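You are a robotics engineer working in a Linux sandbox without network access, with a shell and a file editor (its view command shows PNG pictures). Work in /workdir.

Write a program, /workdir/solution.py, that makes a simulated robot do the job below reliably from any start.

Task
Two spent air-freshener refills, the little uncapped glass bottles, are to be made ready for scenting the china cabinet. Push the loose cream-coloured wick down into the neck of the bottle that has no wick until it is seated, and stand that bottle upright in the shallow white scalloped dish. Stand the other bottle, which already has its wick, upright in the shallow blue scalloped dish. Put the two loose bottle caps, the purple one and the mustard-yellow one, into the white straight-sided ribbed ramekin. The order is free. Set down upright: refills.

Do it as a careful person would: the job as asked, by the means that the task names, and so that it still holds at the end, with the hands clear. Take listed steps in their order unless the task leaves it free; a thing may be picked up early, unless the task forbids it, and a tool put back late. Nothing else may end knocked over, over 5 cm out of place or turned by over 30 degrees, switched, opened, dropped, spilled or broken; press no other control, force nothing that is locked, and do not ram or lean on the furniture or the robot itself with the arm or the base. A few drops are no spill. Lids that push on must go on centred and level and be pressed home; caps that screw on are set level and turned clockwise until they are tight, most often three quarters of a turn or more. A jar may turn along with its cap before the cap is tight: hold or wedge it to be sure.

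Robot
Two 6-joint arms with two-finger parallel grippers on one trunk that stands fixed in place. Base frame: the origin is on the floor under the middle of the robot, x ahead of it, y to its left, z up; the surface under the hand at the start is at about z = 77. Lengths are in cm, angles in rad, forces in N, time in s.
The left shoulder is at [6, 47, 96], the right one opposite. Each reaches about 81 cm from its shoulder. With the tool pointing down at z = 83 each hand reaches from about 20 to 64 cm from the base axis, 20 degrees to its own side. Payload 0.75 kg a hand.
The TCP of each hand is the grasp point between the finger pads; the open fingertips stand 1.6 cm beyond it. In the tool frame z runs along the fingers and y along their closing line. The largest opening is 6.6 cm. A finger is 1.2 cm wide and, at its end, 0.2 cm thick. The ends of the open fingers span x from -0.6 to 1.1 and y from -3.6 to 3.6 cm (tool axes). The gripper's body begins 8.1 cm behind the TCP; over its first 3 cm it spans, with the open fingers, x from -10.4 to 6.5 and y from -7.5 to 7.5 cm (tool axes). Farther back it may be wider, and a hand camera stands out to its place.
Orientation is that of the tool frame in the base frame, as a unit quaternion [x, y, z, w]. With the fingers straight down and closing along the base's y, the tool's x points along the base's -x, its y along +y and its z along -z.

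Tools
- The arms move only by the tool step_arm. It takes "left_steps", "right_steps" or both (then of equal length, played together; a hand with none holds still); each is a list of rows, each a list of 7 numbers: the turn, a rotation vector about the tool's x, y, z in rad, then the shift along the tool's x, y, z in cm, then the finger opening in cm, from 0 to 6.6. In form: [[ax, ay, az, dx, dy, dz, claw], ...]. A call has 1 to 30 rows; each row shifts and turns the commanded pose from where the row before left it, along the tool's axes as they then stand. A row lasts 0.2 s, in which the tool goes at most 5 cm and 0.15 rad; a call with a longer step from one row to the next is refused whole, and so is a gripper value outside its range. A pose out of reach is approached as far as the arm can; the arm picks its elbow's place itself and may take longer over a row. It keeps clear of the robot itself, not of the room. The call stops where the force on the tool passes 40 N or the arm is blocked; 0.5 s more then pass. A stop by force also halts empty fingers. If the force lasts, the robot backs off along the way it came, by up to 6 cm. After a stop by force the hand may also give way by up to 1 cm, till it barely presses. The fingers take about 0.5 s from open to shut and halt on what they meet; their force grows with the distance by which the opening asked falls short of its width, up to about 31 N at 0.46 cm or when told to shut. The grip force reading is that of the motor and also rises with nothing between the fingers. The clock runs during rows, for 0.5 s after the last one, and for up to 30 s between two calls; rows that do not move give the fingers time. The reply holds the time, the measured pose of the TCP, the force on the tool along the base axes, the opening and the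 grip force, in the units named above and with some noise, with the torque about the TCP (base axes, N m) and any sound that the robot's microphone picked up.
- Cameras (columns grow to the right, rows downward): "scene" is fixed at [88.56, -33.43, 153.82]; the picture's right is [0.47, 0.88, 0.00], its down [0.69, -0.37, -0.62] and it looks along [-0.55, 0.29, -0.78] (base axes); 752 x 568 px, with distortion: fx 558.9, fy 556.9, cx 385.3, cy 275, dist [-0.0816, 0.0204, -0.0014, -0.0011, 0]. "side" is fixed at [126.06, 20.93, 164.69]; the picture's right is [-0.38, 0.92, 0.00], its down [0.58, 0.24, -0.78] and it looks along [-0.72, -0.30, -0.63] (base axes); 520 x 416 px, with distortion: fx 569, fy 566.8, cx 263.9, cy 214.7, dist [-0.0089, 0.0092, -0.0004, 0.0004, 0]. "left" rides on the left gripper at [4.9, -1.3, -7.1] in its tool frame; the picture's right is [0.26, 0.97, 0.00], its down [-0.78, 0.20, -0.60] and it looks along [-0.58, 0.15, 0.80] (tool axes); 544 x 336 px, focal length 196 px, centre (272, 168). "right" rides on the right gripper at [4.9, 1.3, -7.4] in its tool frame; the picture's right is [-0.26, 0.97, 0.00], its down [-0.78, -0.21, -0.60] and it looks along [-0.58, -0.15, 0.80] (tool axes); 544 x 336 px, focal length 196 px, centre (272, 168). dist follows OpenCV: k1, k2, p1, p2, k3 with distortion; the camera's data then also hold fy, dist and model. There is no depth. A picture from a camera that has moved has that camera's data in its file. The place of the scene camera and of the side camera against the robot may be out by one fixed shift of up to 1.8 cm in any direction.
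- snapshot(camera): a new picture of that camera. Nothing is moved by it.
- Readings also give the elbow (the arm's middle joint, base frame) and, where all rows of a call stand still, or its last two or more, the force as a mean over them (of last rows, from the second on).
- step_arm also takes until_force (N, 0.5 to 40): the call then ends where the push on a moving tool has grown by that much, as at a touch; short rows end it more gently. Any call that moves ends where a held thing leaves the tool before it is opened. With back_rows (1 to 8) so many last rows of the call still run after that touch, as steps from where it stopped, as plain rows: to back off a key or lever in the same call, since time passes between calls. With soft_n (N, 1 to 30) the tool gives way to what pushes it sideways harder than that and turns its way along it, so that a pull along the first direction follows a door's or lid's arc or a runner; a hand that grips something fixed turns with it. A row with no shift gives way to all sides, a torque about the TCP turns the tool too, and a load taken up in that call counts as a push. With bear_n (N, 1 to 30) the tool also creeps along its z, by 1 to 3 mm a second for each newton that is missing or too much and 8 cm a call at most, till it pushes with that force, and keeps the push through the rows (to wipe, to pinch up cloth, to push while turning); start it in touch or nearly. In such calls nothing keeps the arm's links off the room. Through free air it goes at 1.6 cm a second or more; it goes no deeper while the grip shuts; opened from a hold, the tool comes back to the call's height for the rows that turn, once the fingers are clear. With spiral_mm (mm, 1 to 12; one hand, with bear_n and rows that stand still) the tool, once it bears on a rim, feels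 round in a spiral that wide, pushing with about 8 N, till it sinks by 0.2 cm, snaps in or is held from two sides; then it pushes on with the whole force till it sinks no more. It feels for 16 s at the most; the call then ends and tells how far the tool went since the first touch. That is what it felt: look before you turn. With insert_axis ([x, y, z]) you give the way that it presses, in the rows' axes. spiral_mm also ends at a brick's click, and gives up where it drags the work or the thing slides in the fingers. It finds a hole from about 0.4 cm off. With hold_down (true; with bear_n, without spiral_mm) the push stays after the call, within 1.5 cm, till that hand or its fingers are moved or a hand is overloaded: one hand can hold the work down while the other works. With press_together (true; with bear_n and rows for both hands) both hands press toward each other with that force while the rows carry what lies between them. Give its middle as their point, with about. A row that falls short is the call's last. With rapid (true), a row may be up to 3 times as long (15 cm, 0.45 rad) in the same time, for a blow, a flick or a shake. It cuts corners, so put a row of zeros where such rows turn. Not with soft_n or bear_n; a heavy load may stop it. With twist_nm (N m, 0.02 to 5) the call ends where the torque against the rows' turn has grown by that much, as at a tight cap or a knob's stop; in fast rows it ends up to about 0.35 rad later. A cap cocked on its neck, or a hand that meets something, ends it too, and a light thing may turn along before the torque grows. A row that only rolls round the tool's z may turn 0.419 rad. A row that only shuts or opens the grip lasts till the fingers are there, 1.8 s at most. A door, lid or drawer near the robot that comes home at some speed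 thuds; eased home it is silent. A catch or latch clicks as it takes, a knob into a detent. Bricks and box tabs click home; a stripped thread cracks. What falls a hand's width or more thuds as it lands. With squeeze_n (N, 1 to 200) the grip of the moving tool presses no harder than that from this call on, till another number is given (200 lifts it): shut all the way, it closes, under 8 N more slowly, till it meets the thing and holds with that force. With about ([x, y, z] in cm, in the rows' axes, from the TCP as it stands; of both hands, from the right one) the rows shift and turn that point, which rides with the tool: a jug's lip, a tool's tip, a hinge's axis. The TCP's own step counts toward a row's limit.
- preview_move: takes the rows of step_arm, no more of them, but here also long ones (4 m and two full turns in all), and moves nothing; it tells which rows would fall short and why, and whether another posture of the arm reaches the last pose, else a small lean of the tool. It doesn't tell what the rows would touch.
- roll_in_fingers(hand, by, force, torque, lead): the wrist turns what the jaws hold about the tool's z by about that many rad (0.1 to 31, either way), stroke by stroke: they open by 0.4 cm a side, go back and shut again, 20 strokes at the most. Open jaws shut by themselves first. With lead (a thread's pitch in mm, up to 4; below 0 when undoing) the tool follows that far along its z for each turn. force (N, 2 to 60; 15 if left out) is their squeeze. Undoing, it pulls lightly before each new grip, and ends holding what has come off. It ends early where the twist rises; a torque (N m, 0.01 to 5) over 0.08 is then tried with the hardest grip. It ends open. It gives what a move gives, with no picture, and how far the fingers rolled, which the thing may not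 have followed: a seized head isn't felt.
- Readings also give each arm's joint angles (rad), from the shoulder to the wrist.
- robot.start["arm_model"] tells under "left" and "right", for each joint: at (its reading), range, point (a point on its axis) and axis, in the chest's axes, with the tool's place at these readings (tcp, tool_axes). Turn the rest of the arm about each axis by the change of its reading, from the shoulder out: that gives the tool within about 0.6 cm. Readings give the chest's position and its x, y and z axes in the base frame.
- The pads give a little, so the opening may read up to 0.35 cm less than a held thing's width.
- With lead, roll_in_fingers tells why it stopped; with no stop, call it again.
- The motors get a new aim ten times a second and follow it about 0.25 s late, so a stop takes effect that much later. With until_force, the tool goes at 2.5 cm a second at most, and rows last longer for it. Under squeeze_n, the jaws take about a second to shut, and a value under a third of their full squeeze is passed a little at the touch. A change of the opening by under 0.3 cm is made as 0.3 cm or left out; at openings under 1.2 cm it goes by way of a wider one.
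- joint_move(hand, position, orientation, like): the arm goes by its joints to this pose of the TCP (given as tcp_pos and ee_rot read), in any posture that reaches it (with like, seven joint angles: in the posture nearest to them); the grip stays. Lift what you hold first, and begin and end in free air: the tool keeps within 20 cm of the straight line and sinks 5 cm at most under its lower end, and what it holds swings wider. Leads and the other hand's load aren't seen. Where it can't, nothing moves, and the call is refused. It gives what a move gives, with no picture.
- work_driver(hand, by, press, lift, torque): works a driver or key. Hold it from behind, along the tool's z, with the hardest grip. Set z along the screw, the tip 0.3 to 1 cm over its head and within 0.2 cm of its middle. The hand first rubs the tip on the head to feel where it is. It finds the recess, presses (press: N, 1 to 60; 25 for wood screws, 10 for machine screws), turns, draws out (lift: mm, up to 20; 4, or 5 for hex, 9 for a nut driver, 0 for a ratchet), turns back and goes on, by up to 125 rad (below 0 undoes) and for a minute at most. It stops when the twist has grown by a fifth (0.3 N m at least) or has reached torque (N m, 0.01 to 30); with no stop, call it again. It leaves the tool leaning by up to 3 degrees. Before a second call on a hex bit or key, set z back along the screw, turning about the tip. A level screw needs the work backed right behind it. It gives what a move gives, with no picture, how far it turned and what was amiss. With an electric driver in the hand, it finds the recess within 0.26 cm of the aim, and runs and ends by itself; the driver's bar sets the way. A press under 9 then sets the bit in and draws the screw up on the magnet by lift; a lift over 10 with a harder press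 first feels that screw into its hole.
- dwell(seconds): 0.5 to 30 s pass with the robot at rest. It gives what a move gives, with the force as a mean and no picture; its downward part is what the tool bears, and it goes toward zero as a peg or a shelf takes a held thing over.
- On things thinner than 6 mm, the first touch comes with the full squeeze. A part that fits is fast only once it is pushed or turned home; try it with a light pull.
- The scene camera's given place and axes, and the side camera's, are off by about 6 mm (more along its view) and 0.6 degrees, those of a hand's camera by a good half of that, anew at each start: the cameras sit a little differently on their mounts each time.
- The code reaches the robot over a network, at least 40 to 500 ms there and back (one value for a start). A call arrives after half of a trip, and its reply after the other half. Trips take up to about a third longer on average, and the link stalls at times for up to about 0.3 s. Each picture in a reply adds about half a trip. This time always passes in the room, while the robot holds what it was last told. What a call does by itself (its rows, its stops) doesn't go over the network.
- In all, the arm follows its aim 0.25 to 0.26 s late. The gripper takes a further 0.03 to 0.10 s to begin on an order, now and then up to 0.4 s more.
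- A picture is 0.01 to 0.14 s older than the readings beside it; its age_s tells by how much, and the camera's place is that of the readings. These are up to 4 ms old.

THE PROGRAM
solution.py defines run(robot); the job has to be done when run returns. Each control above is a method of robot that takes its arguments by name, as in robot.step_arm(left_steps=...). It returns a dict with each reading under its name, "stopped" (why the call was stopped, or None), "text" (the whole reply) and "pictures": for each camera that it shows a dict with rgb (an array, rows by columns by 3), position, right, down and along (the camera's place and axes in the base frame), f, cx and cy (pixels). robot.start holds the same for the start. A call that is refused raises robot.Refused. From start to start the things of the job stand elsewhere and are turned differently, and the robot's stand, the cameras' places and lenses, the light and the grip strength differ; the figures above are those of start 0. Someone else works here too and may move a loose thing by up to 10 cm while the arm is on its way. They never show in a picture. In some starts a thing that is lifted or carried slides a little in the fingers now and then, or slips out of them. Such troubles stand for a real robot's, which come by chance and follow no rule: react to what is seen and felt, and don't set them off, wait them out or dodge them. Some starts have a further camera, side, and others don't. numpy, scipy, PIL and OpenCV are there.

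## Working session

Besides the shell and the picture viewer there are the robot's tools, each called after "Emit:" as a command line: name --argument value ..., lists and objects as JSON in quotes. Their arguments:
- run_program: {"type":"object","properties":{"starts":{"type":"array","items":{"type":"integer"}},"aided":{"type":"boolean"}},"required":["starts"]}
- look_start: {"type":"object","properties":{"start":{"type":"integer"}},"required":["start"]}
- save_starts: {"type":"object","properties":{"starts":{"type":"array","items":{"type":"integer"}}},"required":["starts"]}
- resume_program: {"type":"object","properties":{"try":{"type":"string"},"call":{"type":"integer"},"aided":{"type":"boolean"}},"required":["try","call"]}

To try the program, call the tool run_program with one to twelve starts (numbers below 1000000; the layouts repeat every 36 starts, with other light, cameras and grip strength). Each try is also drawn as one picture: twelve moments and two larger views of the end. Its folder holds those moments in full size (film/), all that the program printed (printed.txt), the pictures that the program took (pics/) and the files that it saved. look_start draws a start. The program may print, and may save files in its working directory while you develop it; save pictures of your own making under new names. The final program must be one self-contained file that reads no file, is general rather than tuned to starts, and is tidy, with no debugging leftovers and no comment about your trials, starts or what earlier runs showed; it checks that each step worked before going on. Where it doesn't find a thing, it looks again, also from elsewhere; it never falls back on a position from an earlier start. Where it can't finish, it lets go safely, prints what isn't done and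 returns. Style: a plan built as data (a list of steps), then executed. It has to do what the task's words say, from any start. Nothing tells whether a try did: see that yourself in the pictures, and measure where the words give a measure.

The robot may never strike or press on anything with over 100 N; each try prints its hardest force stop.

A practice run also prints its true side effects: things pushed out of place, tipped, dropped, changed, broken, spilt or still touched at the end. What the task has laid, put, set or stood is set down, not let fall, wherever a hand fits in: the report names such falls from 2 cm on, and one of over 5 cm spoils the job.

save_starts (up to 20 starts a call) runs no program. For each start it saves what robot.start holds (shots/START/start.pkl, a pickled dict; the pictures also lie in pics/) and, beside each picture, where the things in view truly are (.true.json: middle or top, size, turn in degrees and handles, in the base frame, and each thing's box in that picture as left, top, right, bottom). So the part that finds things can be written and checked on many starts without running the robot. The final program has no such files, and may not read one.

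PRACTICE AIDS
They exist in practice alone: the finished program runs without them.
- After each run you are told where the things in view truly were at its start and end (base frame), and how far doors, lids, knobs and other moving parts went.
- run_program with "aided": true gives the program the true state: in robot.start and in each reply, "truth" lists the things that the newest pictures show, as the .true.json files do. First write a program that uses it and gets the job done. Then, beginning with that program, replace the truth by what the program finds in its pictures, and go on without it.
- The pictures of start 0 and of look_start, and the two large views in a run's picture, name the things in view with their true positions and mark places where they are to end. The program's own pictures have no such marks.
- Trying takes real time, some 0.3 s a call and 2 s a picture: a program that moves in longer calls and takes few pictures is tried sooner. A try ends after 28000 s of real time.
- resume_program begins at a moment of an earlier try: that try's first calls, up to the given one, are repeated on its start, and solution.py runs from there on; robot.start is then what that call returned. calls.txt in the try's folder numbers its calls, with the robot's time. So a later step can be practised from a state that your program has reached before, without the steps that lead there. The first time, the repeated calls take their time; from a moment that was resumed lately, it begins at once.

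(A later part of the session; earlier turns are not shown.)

```bash
cd /workdir; ls; ls dev runs; cat dev/kin.py; cat dev/common.py
```

```text
dev
pics
runs
shots
solution.py
start0
view
dev:
006_start1.cam
006_start2.cam
006_start3.cam
006_start7.cam
__pycache__
ba.py
colours.py
common.py
crops.py
grip.py
kin.py
lag.py
manh.py
p1_vision.py
t_scene.py

runs:
003_start0
004_start0
004_start1
005_start1
006_start1
006_start2
006_start3
006_start7
import numpy as np
from scipy.spatial.transform import Rotation as Rot
def rot(axis,a): return Rot.from_rotvec(np.asarray(axis,float)*a).as_matrix()
X,Y,Z=np.eye(3)
class Kin:
    def __init__(s,start,hand):
        m=start['arm_model'][hand]
        P=np.array(m['point'])
        s.sh=P[1]+np.array([0,0,start['chest position'][2]])
        s.L1=np.linalg.norm(P[3]-P[1]);s.L2=np.linalg.norm(P[5]-P[3]);s.L3=np.linalg.norm(np.array(m['tcp'])-P[5])
        u=P[3]-P[1];s.off=np.arctan2(np.cross(m['axis'][1],Z)@u,u[2])-m['at'][1]
        s.sg=1 if hand=='right' else -1
    def q(s,j): 
        return np.array([s.sg*j[0],j[1],j[3],s.sg*j[4],j[5],s.sg*j[6]])
    def j(s,q): return [float(v) for v in (s.sg*q[0],q[1],0,q[2],s.sg*q[3],q[4],s.sg*q[5])]
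    def fk(s,q):
        A=rot(Z,q[0]); F=A@rot(Y,q[1]+q[2])
        w=s.sh+s.L1*A@rot(Y,q[1]+s.off)@Z+s.L2*F@Z
        R=F@rot(Z,q[3])@rot(Y,q[4])@rot(Z,q[5])
        return w+s.L3*R[:,2],R
    def ik(s,p,R,near):
        w=p-s.L3*R[:,2]-s.sh
        az=np.arctan2(w[1],w[0]);r=np.hypot(w[0],w[1]);d=np.hypot(r,w[2])
        b=np.arccos(np.clip((d*d-s.L1**2-s.L2**2)/(2*s.L1*s.L2),-1,1))
        u=np.arctan2(r,w[2])-np.arctan2(s.L2*np.sin(b),s.L1+s.L2*np.cos(b))
        M=(rot(Z,az)@rot(Y,u+b)).T@R
        a=np.arctan2(M[1,2],M[0,2]) if np.hypot(M[0,2],M[1,2])>1e-4 else near[3]
        a=near[3]+(a-near[3]+np.pi/2)%np.pi-np.pi/2
        M=rot(Z,-a)@M
        pt=np.arctan2(M[0,2],M[2,2]);M=rot(Y,-pt)@M
        ro=np.arctan2(M[1,0],M[0,0])
        return np.array([az,u-s.off,b+s.off,a,pt,ro])
    def solve(s,p,w):
        """w = (forearm roll, pitch sum, wrist roll)"""
        d=p-s.sh;az=np.arctan2(d[1],d[0])
        R=rot(Z,az)@rot(Y,w[1])
        q=s.ik(p,R,np.zeros(6))
        for _ in range(60):
            q[3:]=w[0],w[1]-q[1]-q[2],w[2]
            pp,R=s.fk(q)
            if np.linalg.norm(pp-p)<1e-4: break
            q[:3]=s.ik(p,R,q)[:3]
        return q

class Arm(Kin):
    def __init__(s,robot,hand,log):
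        super().__init__(robot.start,hand);s.robot=robot;s.h=hand;s.r=robot.start;s.log=log
        s.qc=s.qm.copy();s.claw=6.6
    @property
    def qm(s): return s.q(s.r[s.h+'_joint angles'])
    @property
    def pm(s): return np.array(s.r[s.h+'_tcp_pos'])
    @property
    def Rm(s): return Rot.from_quat(s.r[s.h+'_ee_rot']).as_matrix()
    def jump(s,q):
        p,R=s.fk(q)
        s.r=s.robot.joint_move(hand=s.h,position=list(map(float,p)),orientation=list(map(float,Rot.from_matrix(R).as_quat())),like=s.j(q))
        s.qc=np.array(q,float);s.log.append(('jump',s.h,s.qc,s.r));return s.r
    def play(s,qs,claw=None,**kw):
        if claw is not None: s.claw=claw
        for i in range(0,len(qs),30):
            rows=[]
            for q in qs[i:i+30]:
                p0,R0=s.fk(s.qc);p1,R1=s.fk(q)
                rows.append([*map(float,Rot.from_matrix(R0.T@R1).as_rotvec()),*map(float,R0.T@(p1-p0)),s.claw]);s.qc=np.array(q,float)
            s.r=s.robot.step_arm(**{s.h+'_steps':rows},**kw)
            s.log.append(('play',s.h,s.qc,s.r))
            odd=[l for l in s.r['text'].split('\n') if not l.startswith(('left_','right_','chest','time','right joints','left joints'))]
            odd=[l for l in odd if not l.startswith('stops so far')]
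            if odd or s.r['stopped']: print('   !!',s.r['stopped'],[o for o in odd if o!=s.r['stopped']])
            if s.r['stopped'] or 'out of reach' in s.r['text']:
                s.qc=s.ik(s.pm,s.Rm,s.qm);break
        return s.r
    def line(s,p,w,v=2.5,turn=0.11,still=0,**kw):
        p=np.array(p,float);w=np.array(w,float)
        p0,R0=s.fk(s.qc);w0=np.array([s.qc[3],s.qc[1]+s.qc[2]+s.qc[4],s.qc[5]])
        q1=s.solve(p,w)
        n=int(max(1,np.ceil(np.linalg.norm(p-p0)/v),np.ceil((np.linalg.norm(w-w0)+abs(q1[0]-s.qc[0]))/turn)))
        qs=[s.solve(p0+(p-p0)*t,w0+(w-w0)*t) for t in np.arange(1,n+1)/n]
        return s.play(qs+[qs[-1]]*still,**kw)
    def wrist(s,p,R):
        q=s.ik(np.array(p,float),R,np.zeros(6));return np.array([q[3],q[1]+q[2]+q[4],q[5]])
    def snap(s,c=None,tag=''):
        c=c or s.h
        r=s.robot.snapshot(camera=c);s.log.append(('snap',c,tag,r));return r
def thing(r,n): return next((t for t in r['truth'] if t['name']==n),None)

def pointing(az,tilt,roll=0): return rot(Z,az)@rot(Y,np.pi-tilt)@rot(Z,roll)
import pickle, json, os, numpy as np, cv2
def load(s):
    d=pickle.load(open(f'/workdir/shots/{s}/start.pkl','rb'))
    T={}
    for c in d['pictures']:
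        p=f'/workdir/shots/{s}/pics/000_{c}.true.json'
        if os.path.exists(p):
            for t in json.load(open(p))['things']:
                T.setdefault(t['name'],t)
    return d,T
def truth(s,c):
    return {t['name']:t for t in json.load(open(f'/workdir/shots/{s}/pics/000_{c}.true.json'))['things']}
def save(name,rgb):
    cv2.imwrite('/workdir/view/'+name,np.ascontiguousarray(rgb[...,::-1]))
from scipy.spatial.transform import Rotation as Rot
from scipy.optimize import least_squares
def camR(c): 
    R=np.array([c['right'],c['down'],c['along']],float)
    u,_,vt=np.linalg.svd(R); return u@vt
def proj(c,P,R=None,p=None):
    R=camR(c) if R is None else R; p=np.array(c['position']) if p is None else p
    q=(np.asarray(P,float)-p)@R.T
    x,y=q[...,0]/q[...,2],q[...,1]/q[...,2]
    if 'dist' in c:
        k1,k2,p1,p2,k3=c['dist']; r2=x*x+y*y; k=1+k1*r2+k2*r2**2+k3*r2**3
        x,y=x*k+2*p1*x*y+p2*(r2+2*x*x), y*k+p1*(r2+2*y*y)+2*p2*x*y
    return np.stack([c['f']*x+c['cx'],c.get('fy',c['f'])*y+c['cy']],-1)
def ring(c,r,z,n=48):
    a=np.linspace(0,2*np.pi,n,endpoint=False)
    return np.stack([c[0]+r*np.cos(a),c[1]+r*np.sin(a),z+0*a],-1)
PROF={'cap':[(1.25,0),(1.25,4)],'dish':[(3.8,0),(5.35,2.0)],'ramekin':[(4.2,0),(4.45,4.5)],'bottle':[(2.05,0),(2.05,3.8),(1.0,6.1)],'tub':[(4.7,0),(4.7,3.6)]}
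def shape(t):
    for k,pr in PROF.items():
        if t['name'].endswith(k) and t.get('tilt',0)==0:
            return np.vstack([ring(t['centre'],r,t['foot_top_z'][0]+z) for r,z in pr])
def fitcam(c,things,prior=(1.0,0.1),verbose=False):
    H,W=c['rgb'].shape[:2]
    R0=camR(c);p0=np.array(c['position'])
    it=[(shape(t),np.array(t['box']),t['name']) for t in things if 'box' in t and shape(t) is not None]
    it=[i for i in it if ((i[0]-p0)@R0[2]).min()>3 and i[1][0]>-100 and i[1][2]<W+100 and i[1][1]>-100 and i[1][3]<H+100]
    def res(x):
        R=R0@Rot.from_rotvec(x[3:]).as_matrix().T
        out=[]
        for S,b,_ in it:
            u=proj(c,S,R,p0+x[:3]); out.append(np.r_[u.min(0),u.max(0)]-b)
        return np.concatenate(out+[x[:3]/prior[0]*.5,x[3:]/prior[1]*.5])
    s=least_squares(res,np.zeros(6),loss='soft_l1',f_scale=0.7)
    if verbose:
        for i,(S,b,n) in enumerate(it): print('   ',n,np.round(s.fun[4*i:4*i+4],1))
    return s.x,np.median(np.abs(s.fun[:-6])),len(it)
def log(run):
    import glob
    return pickle.load(open(glob.glob(f'/workdir/runs/{run}*/log.pkl')[0],'rb'))
def tile(ims,cols,name,k=1.0):
    ims=[cv2.resize(i,None,fx=k,fy=k,interpolation=cv2.INTER_CUBIC if k>1 else cv2.INTER_AREA) if k!=1 else i for i in ims]
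    H=max(i.shape[0] for i in ims);W=max(i.shape[1] for i in ims)
    rows=-(-len(ims)//cols);out=np.zeros((rows*H,cols*W,3),np.uint8)
    for n,i in enumerate(ims): out[n//cols*H:n//cols*H+i.shape[0],n%cols*W:n%cols*W+i.shape[1]]=i
    save(name,out)
```

```bash
cd /workdir; cat dev/p1_vision.py; cat dev/ba.py; cat dev/t_scene.py
```

```text
"""Ready two air-freshener refills for the china cabinet and tidy their caps away.

Lengths are in cm and angles in rad, in the robot's base frame unless a name says otherwise.
"""
from dataclasses import dataclass, replace

import cv2
import numpy as np
from scipy.optimize import least_squares
from scipy.spatial.transform import Rotation

X, Y, Z = np.eye(3)
TABLE = 77.0
WORK_LOW, WORK_HIGH = np.array([15.0, -54.0]), np.array([86.0, 28.0])
WICK_LENGTH, WICK_RADIUS, WICK_PROUD = 8.0, 0.35, 2.4
COLLAR_RADIUS, HOLE_RADIUS = 1.1, 0.4


class Trouble(Exception):
    """A step did not go as intended."""


def unit(v):
    return v / np.maximum(np.linalg.norm(v, axis=-1, keepdims=True), 1e-9)


def dot(a, b):
    return np.sum(a * b, axis=-1, keepdims=True)


def flat(v):
    return v * [1, 1, 0]


def span(v):
    return np.linalg.norm(flat(v), axis=-1)


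def heading(angle):
    return np.stack([np.cos(angle), np.sin(angle), np.zeros_like(angle)], -1)


def bearing(v):
    return float(np.arctan2(v[1], v[0]))


def turn(axis, angle):
    return cv2.Rodrigues(np.asarray(axis, float) * angle)[0]


def turn_vector(matrix):
    return Rotation.from_matrix(matrix).as_rotvec()


def grid(low, high, step):
    """Points on the table between two corners."""
    x, y = np.meshgrid(np.arange(low[0], high[0], step), np.arange(low[1], high[1], step))
    return np.stack([x.ravel(), y.ravel(), np.full(x.size, TABLE)], 1)


# ---------------------------------------------------------------- the things

@dataclass(frozen=True)
class Kind:
    """A round thing: its size, and how its outline and inside look."""
    radius: float
    height: float
    colour: str
    outline: str
    floor: float = 0.0


KINDS = {
    "white dish": Kind(5.3, 2.0, "white", "rim", floor=0.7),
    "blue dish": Kind(5.3, 2.0, "blue", "rim", floor=0.7),
    "ramekin": Kind(4.4, 4.5, "grey", "can", floor=1.0),
    "purple cap": Kind(1.25, 4.0, "purple", "can"),
    "yellow cap": Kind(1.25, 4.0, "yellow", "can"),
    "bottle": Kind(2.05, 6.1, "white", "collar"),
    "wick": Kind(WICK_RADIUS, WICK_LENGTH, "cream", "rod"),
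}


@dataclass
class Thing:
    """A thing as seen: the middle of its foot, and the direction from there to its top."""
    kind: str
    foot: np.ndarray
    axis: np.ndarray
    score: float = 0.0
    wicked: bool = False

    @property
    def upright(self):
        return self.axis[2] > 0.9

    def at(self, height):
        return self.foot + self.axis * height

    @property
    def top(self):
        return self.at(KINDS[self.kind].height)

    @property
    def middle(self):
        return self.at(KINDS[self.kind].height / 2)


# ---------------------------------------------------------------- pictures

def ramp(value, low, high):
    return np.clip((value - low) / (high - low), 0, 1)


def chroma(rgb):
    """Brightness, red against green, and a violet-to-yellow measure on which the wood reads zero."""
    red, green, blue = np.moveaxis(np.log(rgb + 4), -1, 0)
    return rgb[..., 1:].mean(-1), red - green, blue - green + 0.55 * (red - green)


def likeness(colour, rgb):
    """How well pixels suit a colour, from 0 to 1."""
    light, warm, violet = chroma(rgb)
    cool = violet - 1.55 * warm
    if colour == "purple":
        return ramp(violet, 0.14, 0.26) * ramp(warm, -0.08, 0.0)
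    if colour == "yellow":
        return ramp(-violet, 0.1, 0.24) * ramp(warm, 0.08, 0.16)
    if colour == "blue":
        return ramp(cool, 0.04, 0.12) * ramp(light, 60, 90)
    if colour == "cream":
        return ramp(light, 60, 90) * ramp(-warm, -0.24, -0.16) * ramp(-cool, -0.06, 0.0)
    neutral = ramp(-cool, -0.13, -0.07) * ramp(-warm, -0.17, -0.11) * ramp(violet, -0.17, -0.11)
    return neutral * (ramp(light, 70, 100) if colour == "white" else ramp(light, 35, 60))


def contrast(colour, inside, outside):
    """How clearly a thing of this colour ends between two pixels; about 1 at a plain edge."""
    light_in, warm_in, violet_in = chroma(inside)
    light_out, warm_out, violet_out = chroma(outside)
    if colour == "purple":
        return (violet_in - violet_out) / 0.25
    if colour == "yellow":
        return (violet_out - violet_in) / 0.2
    lighter = (light_in - light_out) / (light_in + light_out + 20) / 0.22
    return lighter + (warm_out - warm_in) / 0.5 if colour == "blue" else lighter


class View:
    """A picture together with the place it was taken from."""

    def __init__(self, picture):
        self.rgb = np.asarray(picture["rgb"], np.float32)
        self.smooth = cv2.GaussianBlur(self.rgb, (0, 0), 0.7)
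        self.hidden = np.zeros(self.rgb.shape[:2], np.uint8)
        self.position = np.array(picture["position"], float)
        self.axes = Rotation.from_matrix(
            np.array([picture[name] for name in ("right", "down", "along")], float).T).as_matrix()
        self.focal = np.array([picture["f"], picture.get("fy", picture["f"])], float)
        self.centre = np.array([picture["cx"], picture["cy"]], float) - 0.5
        self.distortion = np.array(picture.get("dist", np.zeros(5)), float)

    def project(self, points):
        local = (points - self.position) @ self.axes
        depth = np.maximum(local[..., 2], 1e-3)
        x, y = np.clip(local[..., 0] / depth, -3, 3), np.clip(local[..., 1] / depth, -3, 3)
        if self.distortion.any():
            k1, k2, p1, p2, k3 = self.distortion
            r2 = np.minimum(x * x + y * y, 1.2)
            k = 1 + r2 * (k1 + r2 * (k2 + r2 * k3))
            x, y = (x * k + 2 * p1 * x * y + p2 * (r2 + 2 * x * x),
                    y * k + 2 * p2 * x * y + p1 * (r2 + 2 * y * y))
        return np.stack([x, y], -1) * self.focal + self.centre

    def pixel_size(self, points):
        return np.linalg.norm(points - self.position, axis=-1, keepdims=True) / self.focal[0]

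    def sample(self, points, sharp=False):
        """The colours at these points, and which of them the picture shows."""
        image = self.rgb if sharp else self.smooth
        rows, columns = self.hidden.shape
        u, v = np.moveaxis(self.project(points), -1, 0)
        seen = (u > 0) & (v > 0) & (u < columns - 1) & (v < rows - 1)
        u, v = np.where(seen, u, 0), np.where(seen, v, 0)
        i, j = v.astype(int), u.astype(int)
        a, b = (v - i)[..., None].astype(np.float32), (u - j)[..., None].astype(np.float32)
        rgb = ((image[i, j] * (1 - b) + image[i, j + 1] * b) * (1 - a)
               + (image[i + 1, j] * (1 - b) + image[i + 1, j + 1] * b) * a)
        return rgb, seen & (self.hidden[i, j] == 0)

    def hide(self, points, margin=3):
        """Mark the convex body with these corners as blocking the view."""
        points = points[(points - self.position) @ self.axes[:, 2] > 0.3]
        if len(points) > 2:
            hull = cv2.convexHull(self.project(points).astype(np.int32))
            cv2.fillConvexPoly(self.hidden, hull, 1)
            cv2.polylines(self.hidden, [hull], True, 1, 2 * margin)


# ---------------------------------------------------------------- finding things in pictures

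def seen_mean(values, seen, least):
    """The mean over what is seen, pulled toward zero where less than a share of it is."""
    return (values * seen).sum(-1) / np.maximum(seen.sum(-1), least * seen.shape[-1])


def sketch(view, kind, foot, axis):
    """For each pose: points on the outline, its direction there, and points on the body."""
    foot, axis = foot[:, None], axis[:, None]
    top = foot + axis * kind.height
    sight = view.position - (foot + top) / 2
    near = unit(sight - axis * dot(sight, axis) + 1e-6 * X)
    side = np.cross(axis, near)

    def spokes(angles):
        return near * np.cos(angles)[:, None] + side * np.sin(angles)[:, None]

    def lengthwise(shares):
        return foot + axis * kind.height * np.asarray(shares)[:, None]

    if kind.outline in ("rim", "collar"):
        radius = kind.radius if kind.outline == "rim" else COLLAR_RADIUS
        out = spokes(np.linspace(0, 2 * np.pi, 32, endpoint=False))
        return top + radius * out, np.cross(axis, out), top + 0.7 * radius * out[:, 1::2]
    shares = np.linspace(0.1, 0.9, 5) if kind.outline == "can" else np.linspace(0.03, 0.68, 9)
    points = [lengthwise(shares) + sign * kind.radius * side for sign in (1, -1)]
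    along = [np.broadcast_to(axis, points[0].shape)] * 2
    ends = [(foot, -axis), (top, axis)] if kind.outline == "can" else [(foot, -axis)]
    for centre, face in ends:
        out = spokes(np.linspace(-1.4, 1.4, 9) if kind.outline == "can" else np.linspace(-0.5, 0.5, 3))
        out = -out * np.sign(dot(view.position - centre, face))
        points.append(centre + kind.radius * out)
        along.append(np.cross(axis, out))
    body = [lengthwise(shares) + k * kind.radius * side for k in ((-0.6, 0, 0.6) if kind.outline == "can" else (0,))]
    return np.concatenate(points, 1), np.concatenate(along, 1), np.concatenate(body, 1)


def support(view, name, foot, axis, slack=0.0, firm=1.0):
    """How well the picture bears out a thing in each of these poses, from 0 to 1."""
    kind = KINDS[name]
    points, along, body = sketch(view, kind, foot, axis)
    outward = unit(np.cross(along, points - view.position))
    outward *= np.sign(dot(outward, points - body.mean(1, keepdims=True)))
    reach = np.maximum(1.2 * view.pixel_size(points), max(slack, 0.05 * kind.radius))
    inside, seen_in = view.sample(points - outward * np.minimum(reach, 0.8 * kind.radius))
    outside, seen_out = view.sample(points + outward * reach)
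    edges = seen_mean(np.tanh(firm * contrast(kind.colour, inside, outside)), seen_in & seen_out, 0.75)
    rgb, seen = view.sample(body)
    return np.maximum(edges, 0) * np.sqrt(ramp(seen_mean(likeness(kind.colour, rgb), seen, 0.5), 0.1, 0.7))


def refine(view, thing, height_doubt=0.0):
    """Shift a thing, and turn it if it lies, until its outline sits best in the picture."""
    anchor = 0.0 if thing.upright else KINDS[thing.kind].height / 2
    centre, yaw, rise = thing.at(anchor), bearing(thing.axis), 0.0
    ray = thing.top - view.position if thing.upright else thing.middle - view.position
    ray = unit(ray) if height_doubt else 0 * ray
    ticks = (-1.0, 0.0, 1.0)
    moves = np.array([(a, b, c, d) for a in ticks for b in ticks for c in (ticks if height_doubt else (0,))
                      for d in ((0,) if thing.upright else ticks)])
    for step in (0.3, 0.3, 0.15, 0.15, 0.15, 0.08, 0.08, 0.04, 0.04, 0.02):
        shift = step * (flat(moves[:, :3]) + 2 * moves[:, 2:3] * ray)
        yaws = yaw + step * moves[:, 3] / max(anchor, 1)
        axes = np.tile(thing.axis, (len(moves), 1)) if thing.upright else heading(yaws)
        scores = support(view, thing.kind, centre + shift - anchor * axes, axes, step, firm=0.4)
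        if height_doubt:
            scores = scores - 0.004 * ((rise + shift[:, 2]) / height_doubt) ** 2
        best = scores.argmax()
        centre, yaw, rise, axis = centre + shift[best], yaws[best], rise + shift[best, 2], axes[best]
    foot = centre - anchor * axis
    return replace(thing, foot=foot, axis=axis, score=float(support(view, thing.kind, foot[None], axis[None], firm=1.5)[0]))


def search(view, name, low, high, lying=False, level=TABLE, most=4, height_doubt=0.0):
    """The likeliest places for a thing of this kind between two corners, best first."""
    kind = KINDS[name]
    step = 0.5 if kind.radius > 3 else 0.25
    spots = grid(low, high, step) + Z * (level - TABLE + (kind.radius if lying else 0))
    probes = (Z[None] * 0 if lying else Z[None] * kind.height / 2 if kind.outline == "can"
              else Z * kind.height + heading(np.arange(5) * 1.257) * (3.5 if kind.outline == "rim" else 0.75))
    rgb, seen = view.sample(spots[:, None] + probes)
    spots = spots[seen_mean(likeness(kind.colour, rgb), seen, 0.5) > 0.35]
    if lying:
        count, sweep, anchor = (36, 2 * np.pi, 0.35) if kind.outline == "rod" else (12, np.pi, 0.5)
        rgb, seen = view.sample(spots[:, None] + heading(np.arange(8) * np.pi / 4) * (kind.radius + 1.6))
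        spots = spots[(likeness(kind.colour, rgb) * seen).mean(1) < 0.9]
        axes = np.tile(heading(np.arange(count) * sweep / count), (len(spots), 1))
        feet = np.repeat(spots, count, 0) - axes * kind.height * anchor
        rgb, seen = view.sample(feet[:, None] + axes[:, None] * kind.height * np.array([[0.1], [0.25], [0.5], [0.62]]))
        keep = seen_mean(likeness(kind.colour, rgb), seen, 0.5) > 0.6
        feet, axes = feet[keep], axes[keep]
    else:
        feet, axes = spots, np.tile(Z, (len(spots), 1))
    scores = np.concatenate([np.zeros(0)] + [support(view, name, feet[i:i + 4000], axes[i:i + 4000], step)
                                             for i in range(0, len(feet), 4000)])
    middles, found = feet + axes * kind.height / 2, []
    while len(found) < most and len(scores) and scores.max() > 0.25:
        best = scores.argmax()
        found.append(refine(view, Thing(name, feet[best], axes[best]), height_doubt))
        scores[span(middles - middles[best]) < max(kind.radius * 1.5, kind.height / 2 if lying else 0)] = 0
    return sorted(found, key=lambda thing: -thing.score)
from manh import *
import time,sys
def feats(c,mask):
    g=cv2.cvtColor(c['rgb'],cv2.COLOR_RGB2GRAY)
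    g=(255*np.sqrt(g/255.)).astype(np.uint8)
    kp,d=cv2.SIFT_create(contrastThreshold=0.02,enable_precise_upscale=True).detectAndCompute(g,(~mask).astype(np.uint8))
    u=np.array([k.pt for k in kp]);d=np.sqrt(d/d.sum(1,keepdims=True))
    ray=np.c_[(u+.5-[c['cx'],c['cy']])/c['f'],np.ones(len(u))]
    return ray/np.linalg.norm(ray,axis=1)[:,None],d
def match(a,b):
    S=a[1]@b[1].T;i=np.arange(len(S));j=S.argmax(1);top=np.sort(S,1)[:,-2:]
    D=np.sqrt(np.maximum(2-2*top,0));k=(D[:,1]<0.78*D[:,0])&(S.argmax(0)[j]==i)
    return a[0][k],b[0][j[k]]
def setup(run,hand='right',sel=None):
    s,V=views(run);V=[v for v in V if v[0]==hand];mask=fingermask([v[1] for v in V]);k=Kin(s,hand)
    if sel is not None: V=[V[i] for i in sel]
    F=[feats(v[1],mask) for v in V]
    Rt=Rot.from_quat(s[hand+'_ee_rot']).as_matrix();c=s['pictures'][hand]
    mp=np.mean([Rot.from_quat(v[2][hand+'_ee_rot']).inv().apply(v[1]['position']-np.array(v[2][hand+'_tcp_pos'])) for v in V],0)
    mR=Rot.concatenate([Rot.from_quat(v[2][hand+'_ee_rot']).inv()*Rot.from_matrix(camR(v[1]).T) for v in V]).mean().as_matrix()
    Q=[];
    for v in V:
        R=camR(v[1]).T@mR.T;p=v[1]['position']-R@mp;q0=k.q(v[2][hand+'_joint angles']);q=k.ik(p,R,q0)
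        Q.append(q if abs(q0[4])>.2 else q0)
    I=[];A=[];B=[]
    for i in range(len(V)):
        for j in range(i):
            a,b=match(F[i],F[j])
            if len(a)>=6: I+=[(i,j)]*len(a);A.append(a);B.append(b)
    return k,V,np.array(Q),mp,mR,np.array(I),np.vstack(A),np.vstack(B)
def cams(k,Q,mp,mR,x):
    P=[];RR=[]
    for n,q in enumerate(Q):
        p,R=k.fk(q+x[:6]+(x[12+6*n:18+6*n] if len(x)>12 else 0));P.append(p+R@(mp+x[6:9]));RR.append(R@Rot.from_rotvec(x[9:12]).as_matrix()@mR)
    return np.array(P),np.array(RR)
def epi(P,RR,I,A,B):
    a=np.einsum('nij,nj->ni',RR[I[:,0]],A);b=np.einsum('nij,nj->ni',RR[I[:,1]],B);t=P[I[:,0]]-P[I[:,1]]
    na=np.cross(t,a);nb=np.cross(t,b)
    return (na*b).sum(1)/np.sqrt((na**2).sum(1)+(nb**2).sum(1))*196
def solve(k,Q,mp,mR,I,A,B,free=False):
    sd=np.r_[np.radians([1,1,1,4,4,4]),[.3]*3,np.radians([.35]*3)]
    x=np.zeros(12)
    for sc in (8,3,1,.4):
        f=lambda x:np.r_[(lambda e:np.sign(e)*np.sqrt(np.log1p(e*e)))(epi(*cams(k,Q,mp,mR,x),I,A,B)/sc),x/sd]
        x=least_squares(f,x,x_scale=sd).x
    e=epi(*cams(k,Q,mp,mR,x),I,A,B)
    if free:
        sd=np.r_[sd,np.tile(np.radians([.2,.2,.2,.4,.4,.4]),len(Q))];x=np.r_[x,np.zeros(6*len(Q))];sc=.4
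        x=least_squares(f,x,x_scale=sd,max_nfev=15).x;e=epi(*cams(k,Q,mp,mR,x),I,A,B)
    return x,e
if __name__=='__main__':
  for run in ['006_start1','006_start2','006_start3','006_start7']:
    t=time.time();k,V,Q,mp,mR,I,A,B=setup(run)
    x,e=solve(k,Q,mp,mR,I,A,B)
    print(run,len(I),np.degrees(x[:6]),x[6:9],np.degrees(x[9:12]),'med',np.median(abs(e)),(abs(e)<1).mean(),time.time()-t,mp)
    x,e=solve(k,Q,mp,mR,I,A,B,True)
    print('  free',np.degrees(x[:6]),x[6:9],np.degrees(x[9:12]),'med',np.median(abs(e)),(abs(e)<1).mean(),'sd',np.degrees(x[12:].reshape(-1,6).std(0)))
    pickle.dump((x,cams(k,Q,mp,mR,x)),open(run+'.cam','wb'))
import sys,time
from common import *
from p1_vision import *
NAMES={'white dish':['white scent dish'],'blue dish':['blue scent dish'],'ramekin':['ramekin'],'purple cap':['lavender refill cap'],'yellow cap':['vanilla refill cap'],'bottle':['vanilla refill bottle','lavender refill bottle'],'wick':['vanilla wick']}
cam=sys.argv[1];res={k:[] for k in NAMES};tm={k:0 for k in NAMES}
for s in range(40):
    d,T=load(s)
    if cam not in d['pictures']: continue
    v=View(d['pictures'][cam])
    for k,ns in NAMES.items():
        t=time.time();F=search(v,k,WORK_LOW,WORK_HIGH,lying=k=='wick',most=5);tm[k]+=time.time()-t
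        good=[max([f.score for f in F if span(f.middle-T[n]['centre'])<3.5],default=0) for n in ns]
        bad=[f for f in F if all(span(f.middle-T[n]['centre'])>3.5 for n in ns)]
        res[k].append((s,min(good),bad[0].score if bad else 0,np.round(bad[0].middle[:2]) if bad else None))
for k,r in res.items():
    print(k,'t %.2f'%(tm[k]/len(r)),'lowest true',[(a[0],round(a[1],2)) for a in sorted(r,key=lambda a:a[1])[:5]],'\n    highest false',[(a[0],round(a[2],2),a[3].tolist()) for a in sorted(r,key=lambda a:-a[2])[:5] if a[2]])
```

```bash
cd /workdir; cat solution.py; cat dev/crops.py; cat dev/lag.py
```

```text
import sys,pickle;sys.path.insert(0,'/workdir/dev')
from kin import *
np.set_printoptions(suppress=True,precision=2,linewidth=200)
def run(robot):
    L=[];A={h:Arm(robot,h,L) for h in ('left','right')}
    T={t['name']:np.array(t['centre']) for t in robot.start['truth']}
    rng=np.random.default_rng(int(abs(robot.start['right_tcp_pos'][0])*100))
    def park(a):
        a.jump(a.solve(np.array([30,-a.sg*47,105.]),[0,np.pi-0.1,0]))
    park(A['left']);park(A['right']);A['right'].snap('scene','clear')
    for h,names in (('right',['vanilla refill bottle','vanilla wick','lavender refill bottle','white scent dish','vanilla refill cap','lavender refill cap','blue scent dish']*3),('left',['ramekin','blue scent dish','lavender refill cap']*2)):
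        a=A[h]
        for k,n in enumerate(names):
            for tr in range(200):
                d=T[n]-a.sh;az=np.arctan2(d[1],d[0])+rng.uniform(-.6,.6)+(1.0 if n=='vanilla wick' and k>7 else 0);tilt=rng.uniform(-0.3,1.1)
                R=pointing(az,tilt,rng.uniform(-.1,.1));p=T[n].copy();p[2]=rng.uniform(89,98);p-=R[:,2]*[1,1,0]*rng.uniform(0,8)
                q=a.ik(p,R,np.zeros(6))
                if np.linalg.norm(a.fk(q)[0]-p)<1e-3 and 0.4<q[2]<2.7 and abs(q[4])<1.8:
                    break
            else: continue
            try:
                up=a.ik(a.pm+Z*max(0,97-a.pm[2]),a.Rm,a.qm)
                if a.pm[2]<95 and up[2]>0.3: a.jump(up)
                a.jump(q)
            except robot.Refused as e: print('refused',e);continue
            a.r=robot.dwell(seconds=0.5);L.append(('dwell',h,a.qc,a.r))
            a.snap(tag=n)
            print(h,n,a.qm,(a.qm-a.qc)*1e3,a.r['time'],a.r['stopped'])
        park(a)
    pickle.dump((robot.start,L),open('log.pkl','wb'))
from manh import *
def calibrated(run):
    s,V=views(run);V=[v for v in V if v[0]=='right'];x,(P,RR)=pickle.load(open(run+'.cam','rb'))
    out=[]
    for v,p,R in zip(V,P,RR):
        c=dict(v[1]);c['position']=p;c['right'],c['down'],c['along']=R.T;out.append(c)
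    return {t['name']:t for t in s['truth']},out
def virtual(c,P,half,n=300):
    """view straight at P, upright"""
    a=np.array(P)-c['position'];d=np.linalg.norm(a);a/=d;r=np.cross(a,Z);r/=np.linalg.norm(r);dn=np.cross(a,r)
    g=np.linspace(-half,half,n);U,Vv=np.meshgrid(g,g)
    u=(proj(c,np.array(P)+U[...,None]*r+Vv[...,None]*dn)-.5).astype(np.float32)
    return cv2.remap(c['rgb'],u[...,0],u[...,1],cv2.INTER_CUBIC),d
def best(name,half,dz=0,n=4):
    out=[]
    for run in ['006_start1','006_start2','006_start3','006_start7']:
        T,C=calibrated(run);P=np.array(T[name]['centre'])+[0,0,dz]
        for c in C:
            u=proj(c,P);d=np.linalg.norm(P-c['position']);m=half*196/d*.6
            if (P-c['position'])@c['along']>0 and 150<u[0]<400 and m<u[1]<130: out.append((d,virtual(c,P,half)[0]))
    out.sort(key=lambda t:t[0]);return [o[1] for o in out[:n]]
if __name__=='__main__':
    ims=best('vanilla refill bottle',4.5,1,5)+best('lavender refill bottle',4.5,1.5,5)+best('vanilla refill cap',3.5,0,3)+best('vanilla wick',5,0,2)+best('white scent dish',7,0,2)+best('ramekin',7,0,2)+best('blue scent dish',7,0,1)
    tile(ims,5,'a.png')
from manh import *
for run in ['006_start1','006_start2','006_start3','006_start7']:
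    s,L=log(run);rows=[];prev={};d={}
    mv=[]
    for e in L:
        if e[0]=='snap': continue
        k=Kin(s,e[1]);qm=k.q(e[3][e[1]+'_joint angles'])
        if e[0]=='jump':
            if e[1] in prev: d[e[1]]=e[2]-prev[e[1]]
            prev[e[1]]=e[2];pj=np.array(e[3][e[1]+'_tcp_pos'])
        else:
            p,R=k.fk(qm);w=p-k.L3*R[:,2];el=k.L1*np.sin(qm[1]+k.off);rw=np.hypot(*(w-k.sh)[:2]);rt=np.hypot(*(p-k.sh)[:2])
            rows.append(np.r_[d[e[1]],(qm-e[2])*1e3,el,rw,rt]);mv.append(np.linalg.norm(np.array(e[3][e[1]+'_tcp_pos'])-pj))
    r=np.array(rows);print(run,'moved in dwell',np.percentile(mv,[50,90]))
    rg=(r[:,13]+r[:,14])/2
    for j,g in((0,None),(1,rg),(2,rg-r[:,12]),(3,None),(4,None),(5,None)):
        o=[]
        for sg in(1,-1):
            m=r[:,j]*sg>0.06;y=r[m,6+j]
            o.append('%+d: %.1f sd %.1f'%(sg,np.median(y),1.48*np.median(abs(y-np.median(y))))+('' if g is None else ' per cm %.2f sd %.1f'%(np.median(y/g[m]),np.std(y-g[m]*np.median(y/g[m])))))
        print('  ',j,o)
```

View /workdir/start0/pics/000_scene.png

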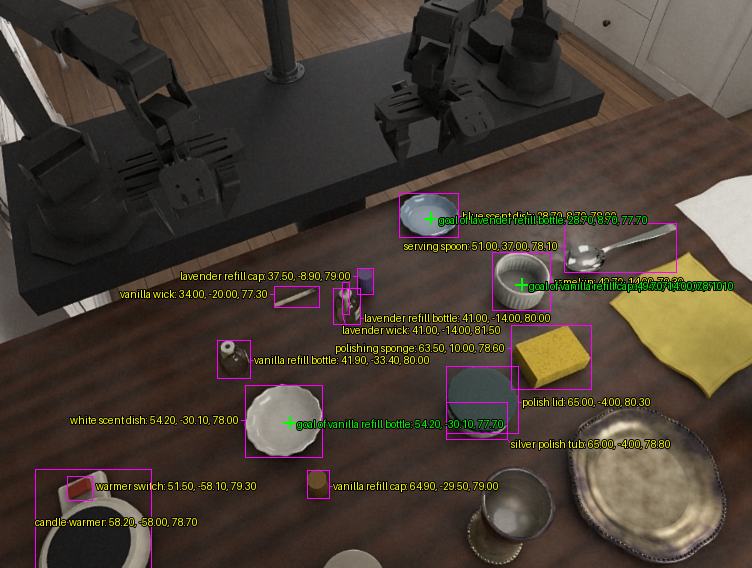

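```bash
cd /workdir/dev; cat manh.py | head -40; python crops.py; cat ../shots/0/pics/000_scene.true.json | head -c 2500
```

```text
from common import *
from kin import *
np.set_printoptions(suppress=True,precision=2,linewidth=200)
def views(run):
    s,L=log(run);out=[];last={h:s for h in('left','right')}
    for e in L:
        if e[0]=='snap':
            if e[1] in('left','right'): out.append((e[1],e[3]['pictures'][e[1]],last[e[1]],e[2]))
        else: last[e[1]]=e[3]
    return s,out
def fingermask(pics):
    g=np.stack([p['rgb'].astype(np.float32).max(2) for p in pics])
    sat=np.stack([p['rgb'].astype(np.float32)[...,0]-p['rgb'].astype(np.float32)[...,2] for p in pics])
    m=(np.percentile(sat,85,axis=0)<4)&(np.percentile(g,70,axis=0)<110)
    return cv2.dilate(cv2.morphologyEx(m.astype(np.uint8),cv2.MORPH_CLOSE,np.ones((9,9))),np.ones((9,9)))>0
def manhattan(c,mask):
    g=cv2.cvtColor(c['rgb'],cv2.COLOR_RGB2GRAY)
    g=cv2.resize(g,None,fx=2,fy=2,interpolation=cv2.INTER_CUBIC)
    S=(cv2.createLineSegmentDetector(scale=0.6).detect(g)[0].reshape(-1,2,2)+.5)/2-.5
    ln=np.linalg.norm(S[:,0]-S[:,1],axis=1);mid=S.mean(1).astype(int)
    k=(ln>14)&~mask[mid[:,1].clip(0,335),mid[:,0].clip(0,543)];S=S[k];ln=ln[k]
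    ray=np.concatenate([(S+.5-[c['cx'],c['cy']])/c['f'],np.ones((len(S),2,1))],2)
    n=np.cross(ray[:,0],ray[:,1]);n/=np.linalg.norm(n,axis=1)[:,None];n=n@camR(c)
    g=np.radians(np.arange(-9,9.1,0.75));G=np.stack(np.meshgrid(g,g,g),-1).reshape(-1,3)
    M=Rot.from_rotvec(G).as_matrix()
    sc=(np.exp(-(np.abs(np.einsum('gij,nj->gni',M,n)).min(2)/0.015)**2)*ln).sum(1)
    x=G[sc.argmax()]
    f=lambda x:np.abs(Rot.from_rotvec(x).apply(n)).min(1)*ln**1.0
    s=least_squares(f,x,loss='cauchy',f_scale=0.25)
    w=1/(1+(f(s.x)/.25)**2)
    cov=np.linalg.inv(s.jac.T@s.jac+np.eye(3)*1e-3)*0.25**2
    return s.x,np.degrees(np.sqrt(np.diag(cov))),int((w>.5).sum())
if __name__=='__main__':
  for run in ['006_start1','006_start2','006_start3','006_start7']:
    s,V=views(run);V=[v for v in V if v[0]=='right'];mask=fingermask([v[1] for v in V]);k=Kin(s,'right')
    A=[];B=[];W=[]
    for h,c,r,tag in V:
        x,sd,n=manhattan(c,mask);q=k.q(r[h+'_joint angles']);R=k.fk(q)[1]
        J=np.stack([Rot.from_matrix(k.fk(q+1e-4*e)[1]@R.T).as_rotvec()/1e-4 for e in np.eye(6)],1)
        if run[-1] in '12' and sd.max()<0.6: print(q,'world',np.degrees(x),'tool',np.degrees(R.T@x),sd,n)
{"time_s": 0.0, "things": [{"name": "vanilla refill bottle", "centre": [41.9, -33.4, 80.0], "size": [4.2, 4.1, 6.1], "yaw": -127.0, "tilt": 0, "foot_top_z": [77.0, 83.1], "box": [217, 340, 250, 378]}, {"name": "white scent dish", "centre": [54.2, -30.1, 78.0], "size": [10.8, 10.8, 2.1], "yaw": -130.0, "tilt": 0, "foot_top_z": [77.0, 79.1], "box": [245, 385, 322, 457]}, {"name": "lavender refill bottle", "centre": [41.0, -14.0, 80.0], "size": [4.2, 4.1, 6.1], "yaw": 180.0, "tilt": 0, "foot_top_z": [77.0, 83.1], "box": [333, 288, 360, 324]}, {"name": "blue scent dish", "centre": [28.7, 8.7, 78.0], "size": [10.8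, 10.8, 2.1], "yaw": 47.0, "tilt": 0, "foot_top_z": [77.0, 79.1], "box": [399, 193, 458, 237]}, {"name": "lavender refill cap", "centre": [37.5, -8.9, 79.0], "size": [2.5, 2.5, 4.0], "yaw": 84.0, "tilt": 0, "foot_top_z": [77.0, 81.0], "box": [357, 268, 373, 294]}, {"name": "ramekin", "centre": [49.7, 14.0, 79.3], "size": [9.0, 8.8, 4.6], "yaw": 26.0, "tilt": 0, "foot_top_z": [77.0, 81.6], "box": [492, 252, 550, 310]}, {"name": "vanilla refill cap", "centre": [64.9, -29.5, 79.0], "size": [2.5, 2.5, 4.0], "yaw": -120.0, "tilt": 0, "foot_top_z": [77.0, 81.0], "box": [307, 470, 329, 498]}, {"name": "lavender wick", "centre": [41.0, -14.0, 81.5], "size": [0.7, 0.7, 8.0], "yaw": 180.0, "tilt": 0, "foot_top_z": [77.5, 85.5], "box": [342, 282, 349, 314]}, {"name": "vanilla wick", "centre": [34.0, -20.0, 77.3], "size": [0.7, 0.7, 8.0], "yaw": 180.0, "tilt": 90, "foot_top_z": [76.9, 77.8], "box": [274, 286, 319, 307]}, {"name": "polish lid", "centre": [65.0, -4.0, 80.3], "size": [10.1, 9.9, 1.2], "yaw": -90.0, "tilt": 0, "foot_top_z": [79.7, 80.9], "box": [446, 366, 518, 433]}, {"name": "polishing sponge", "centre": [63.5, 10.0, 78.6], "corners": [[66.2, 5.2, 78.8], [67.0, 14.3, 78.8], [60.8, 14.8, 78.8], [60.0, 5.7, 78.8]], "top_z": 80.2, "box": [511, 325, 591, 389]}, {"name": "silver polish tub", "centre": [65.0, -4.0, 78.8], "size": [9.4, 9.4, 3.6], "yaw": -90.0, "tilt": 0, "foot_top_z": [77.0, 80.6], "box": [446, 402, 507, 439]}, {"name": "warmer switch", "centre": [51.5, -58.1, 79.3], "moves": "turns", "axis": [-1.0, 0.0, 0.0], "pivot": [51.5, -58.0, 79.1], "now": -12.0, "shut_open": [-12.0, 12.0], "box": [67, 476, 92, 500]}, {"name": "serving spoon", "centre": [51.0, 37.0, 78.1], "size": [26.8, 5.7, 2.1], "yaw": -92.0, "tilt": 0, "foot_top_z": [77.0, 79.2], "handles": [[51.1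, 40.7, 78.0]], "box": [564, 223, 676, 272]}, {"name": "candle warmer", "centre": [
```

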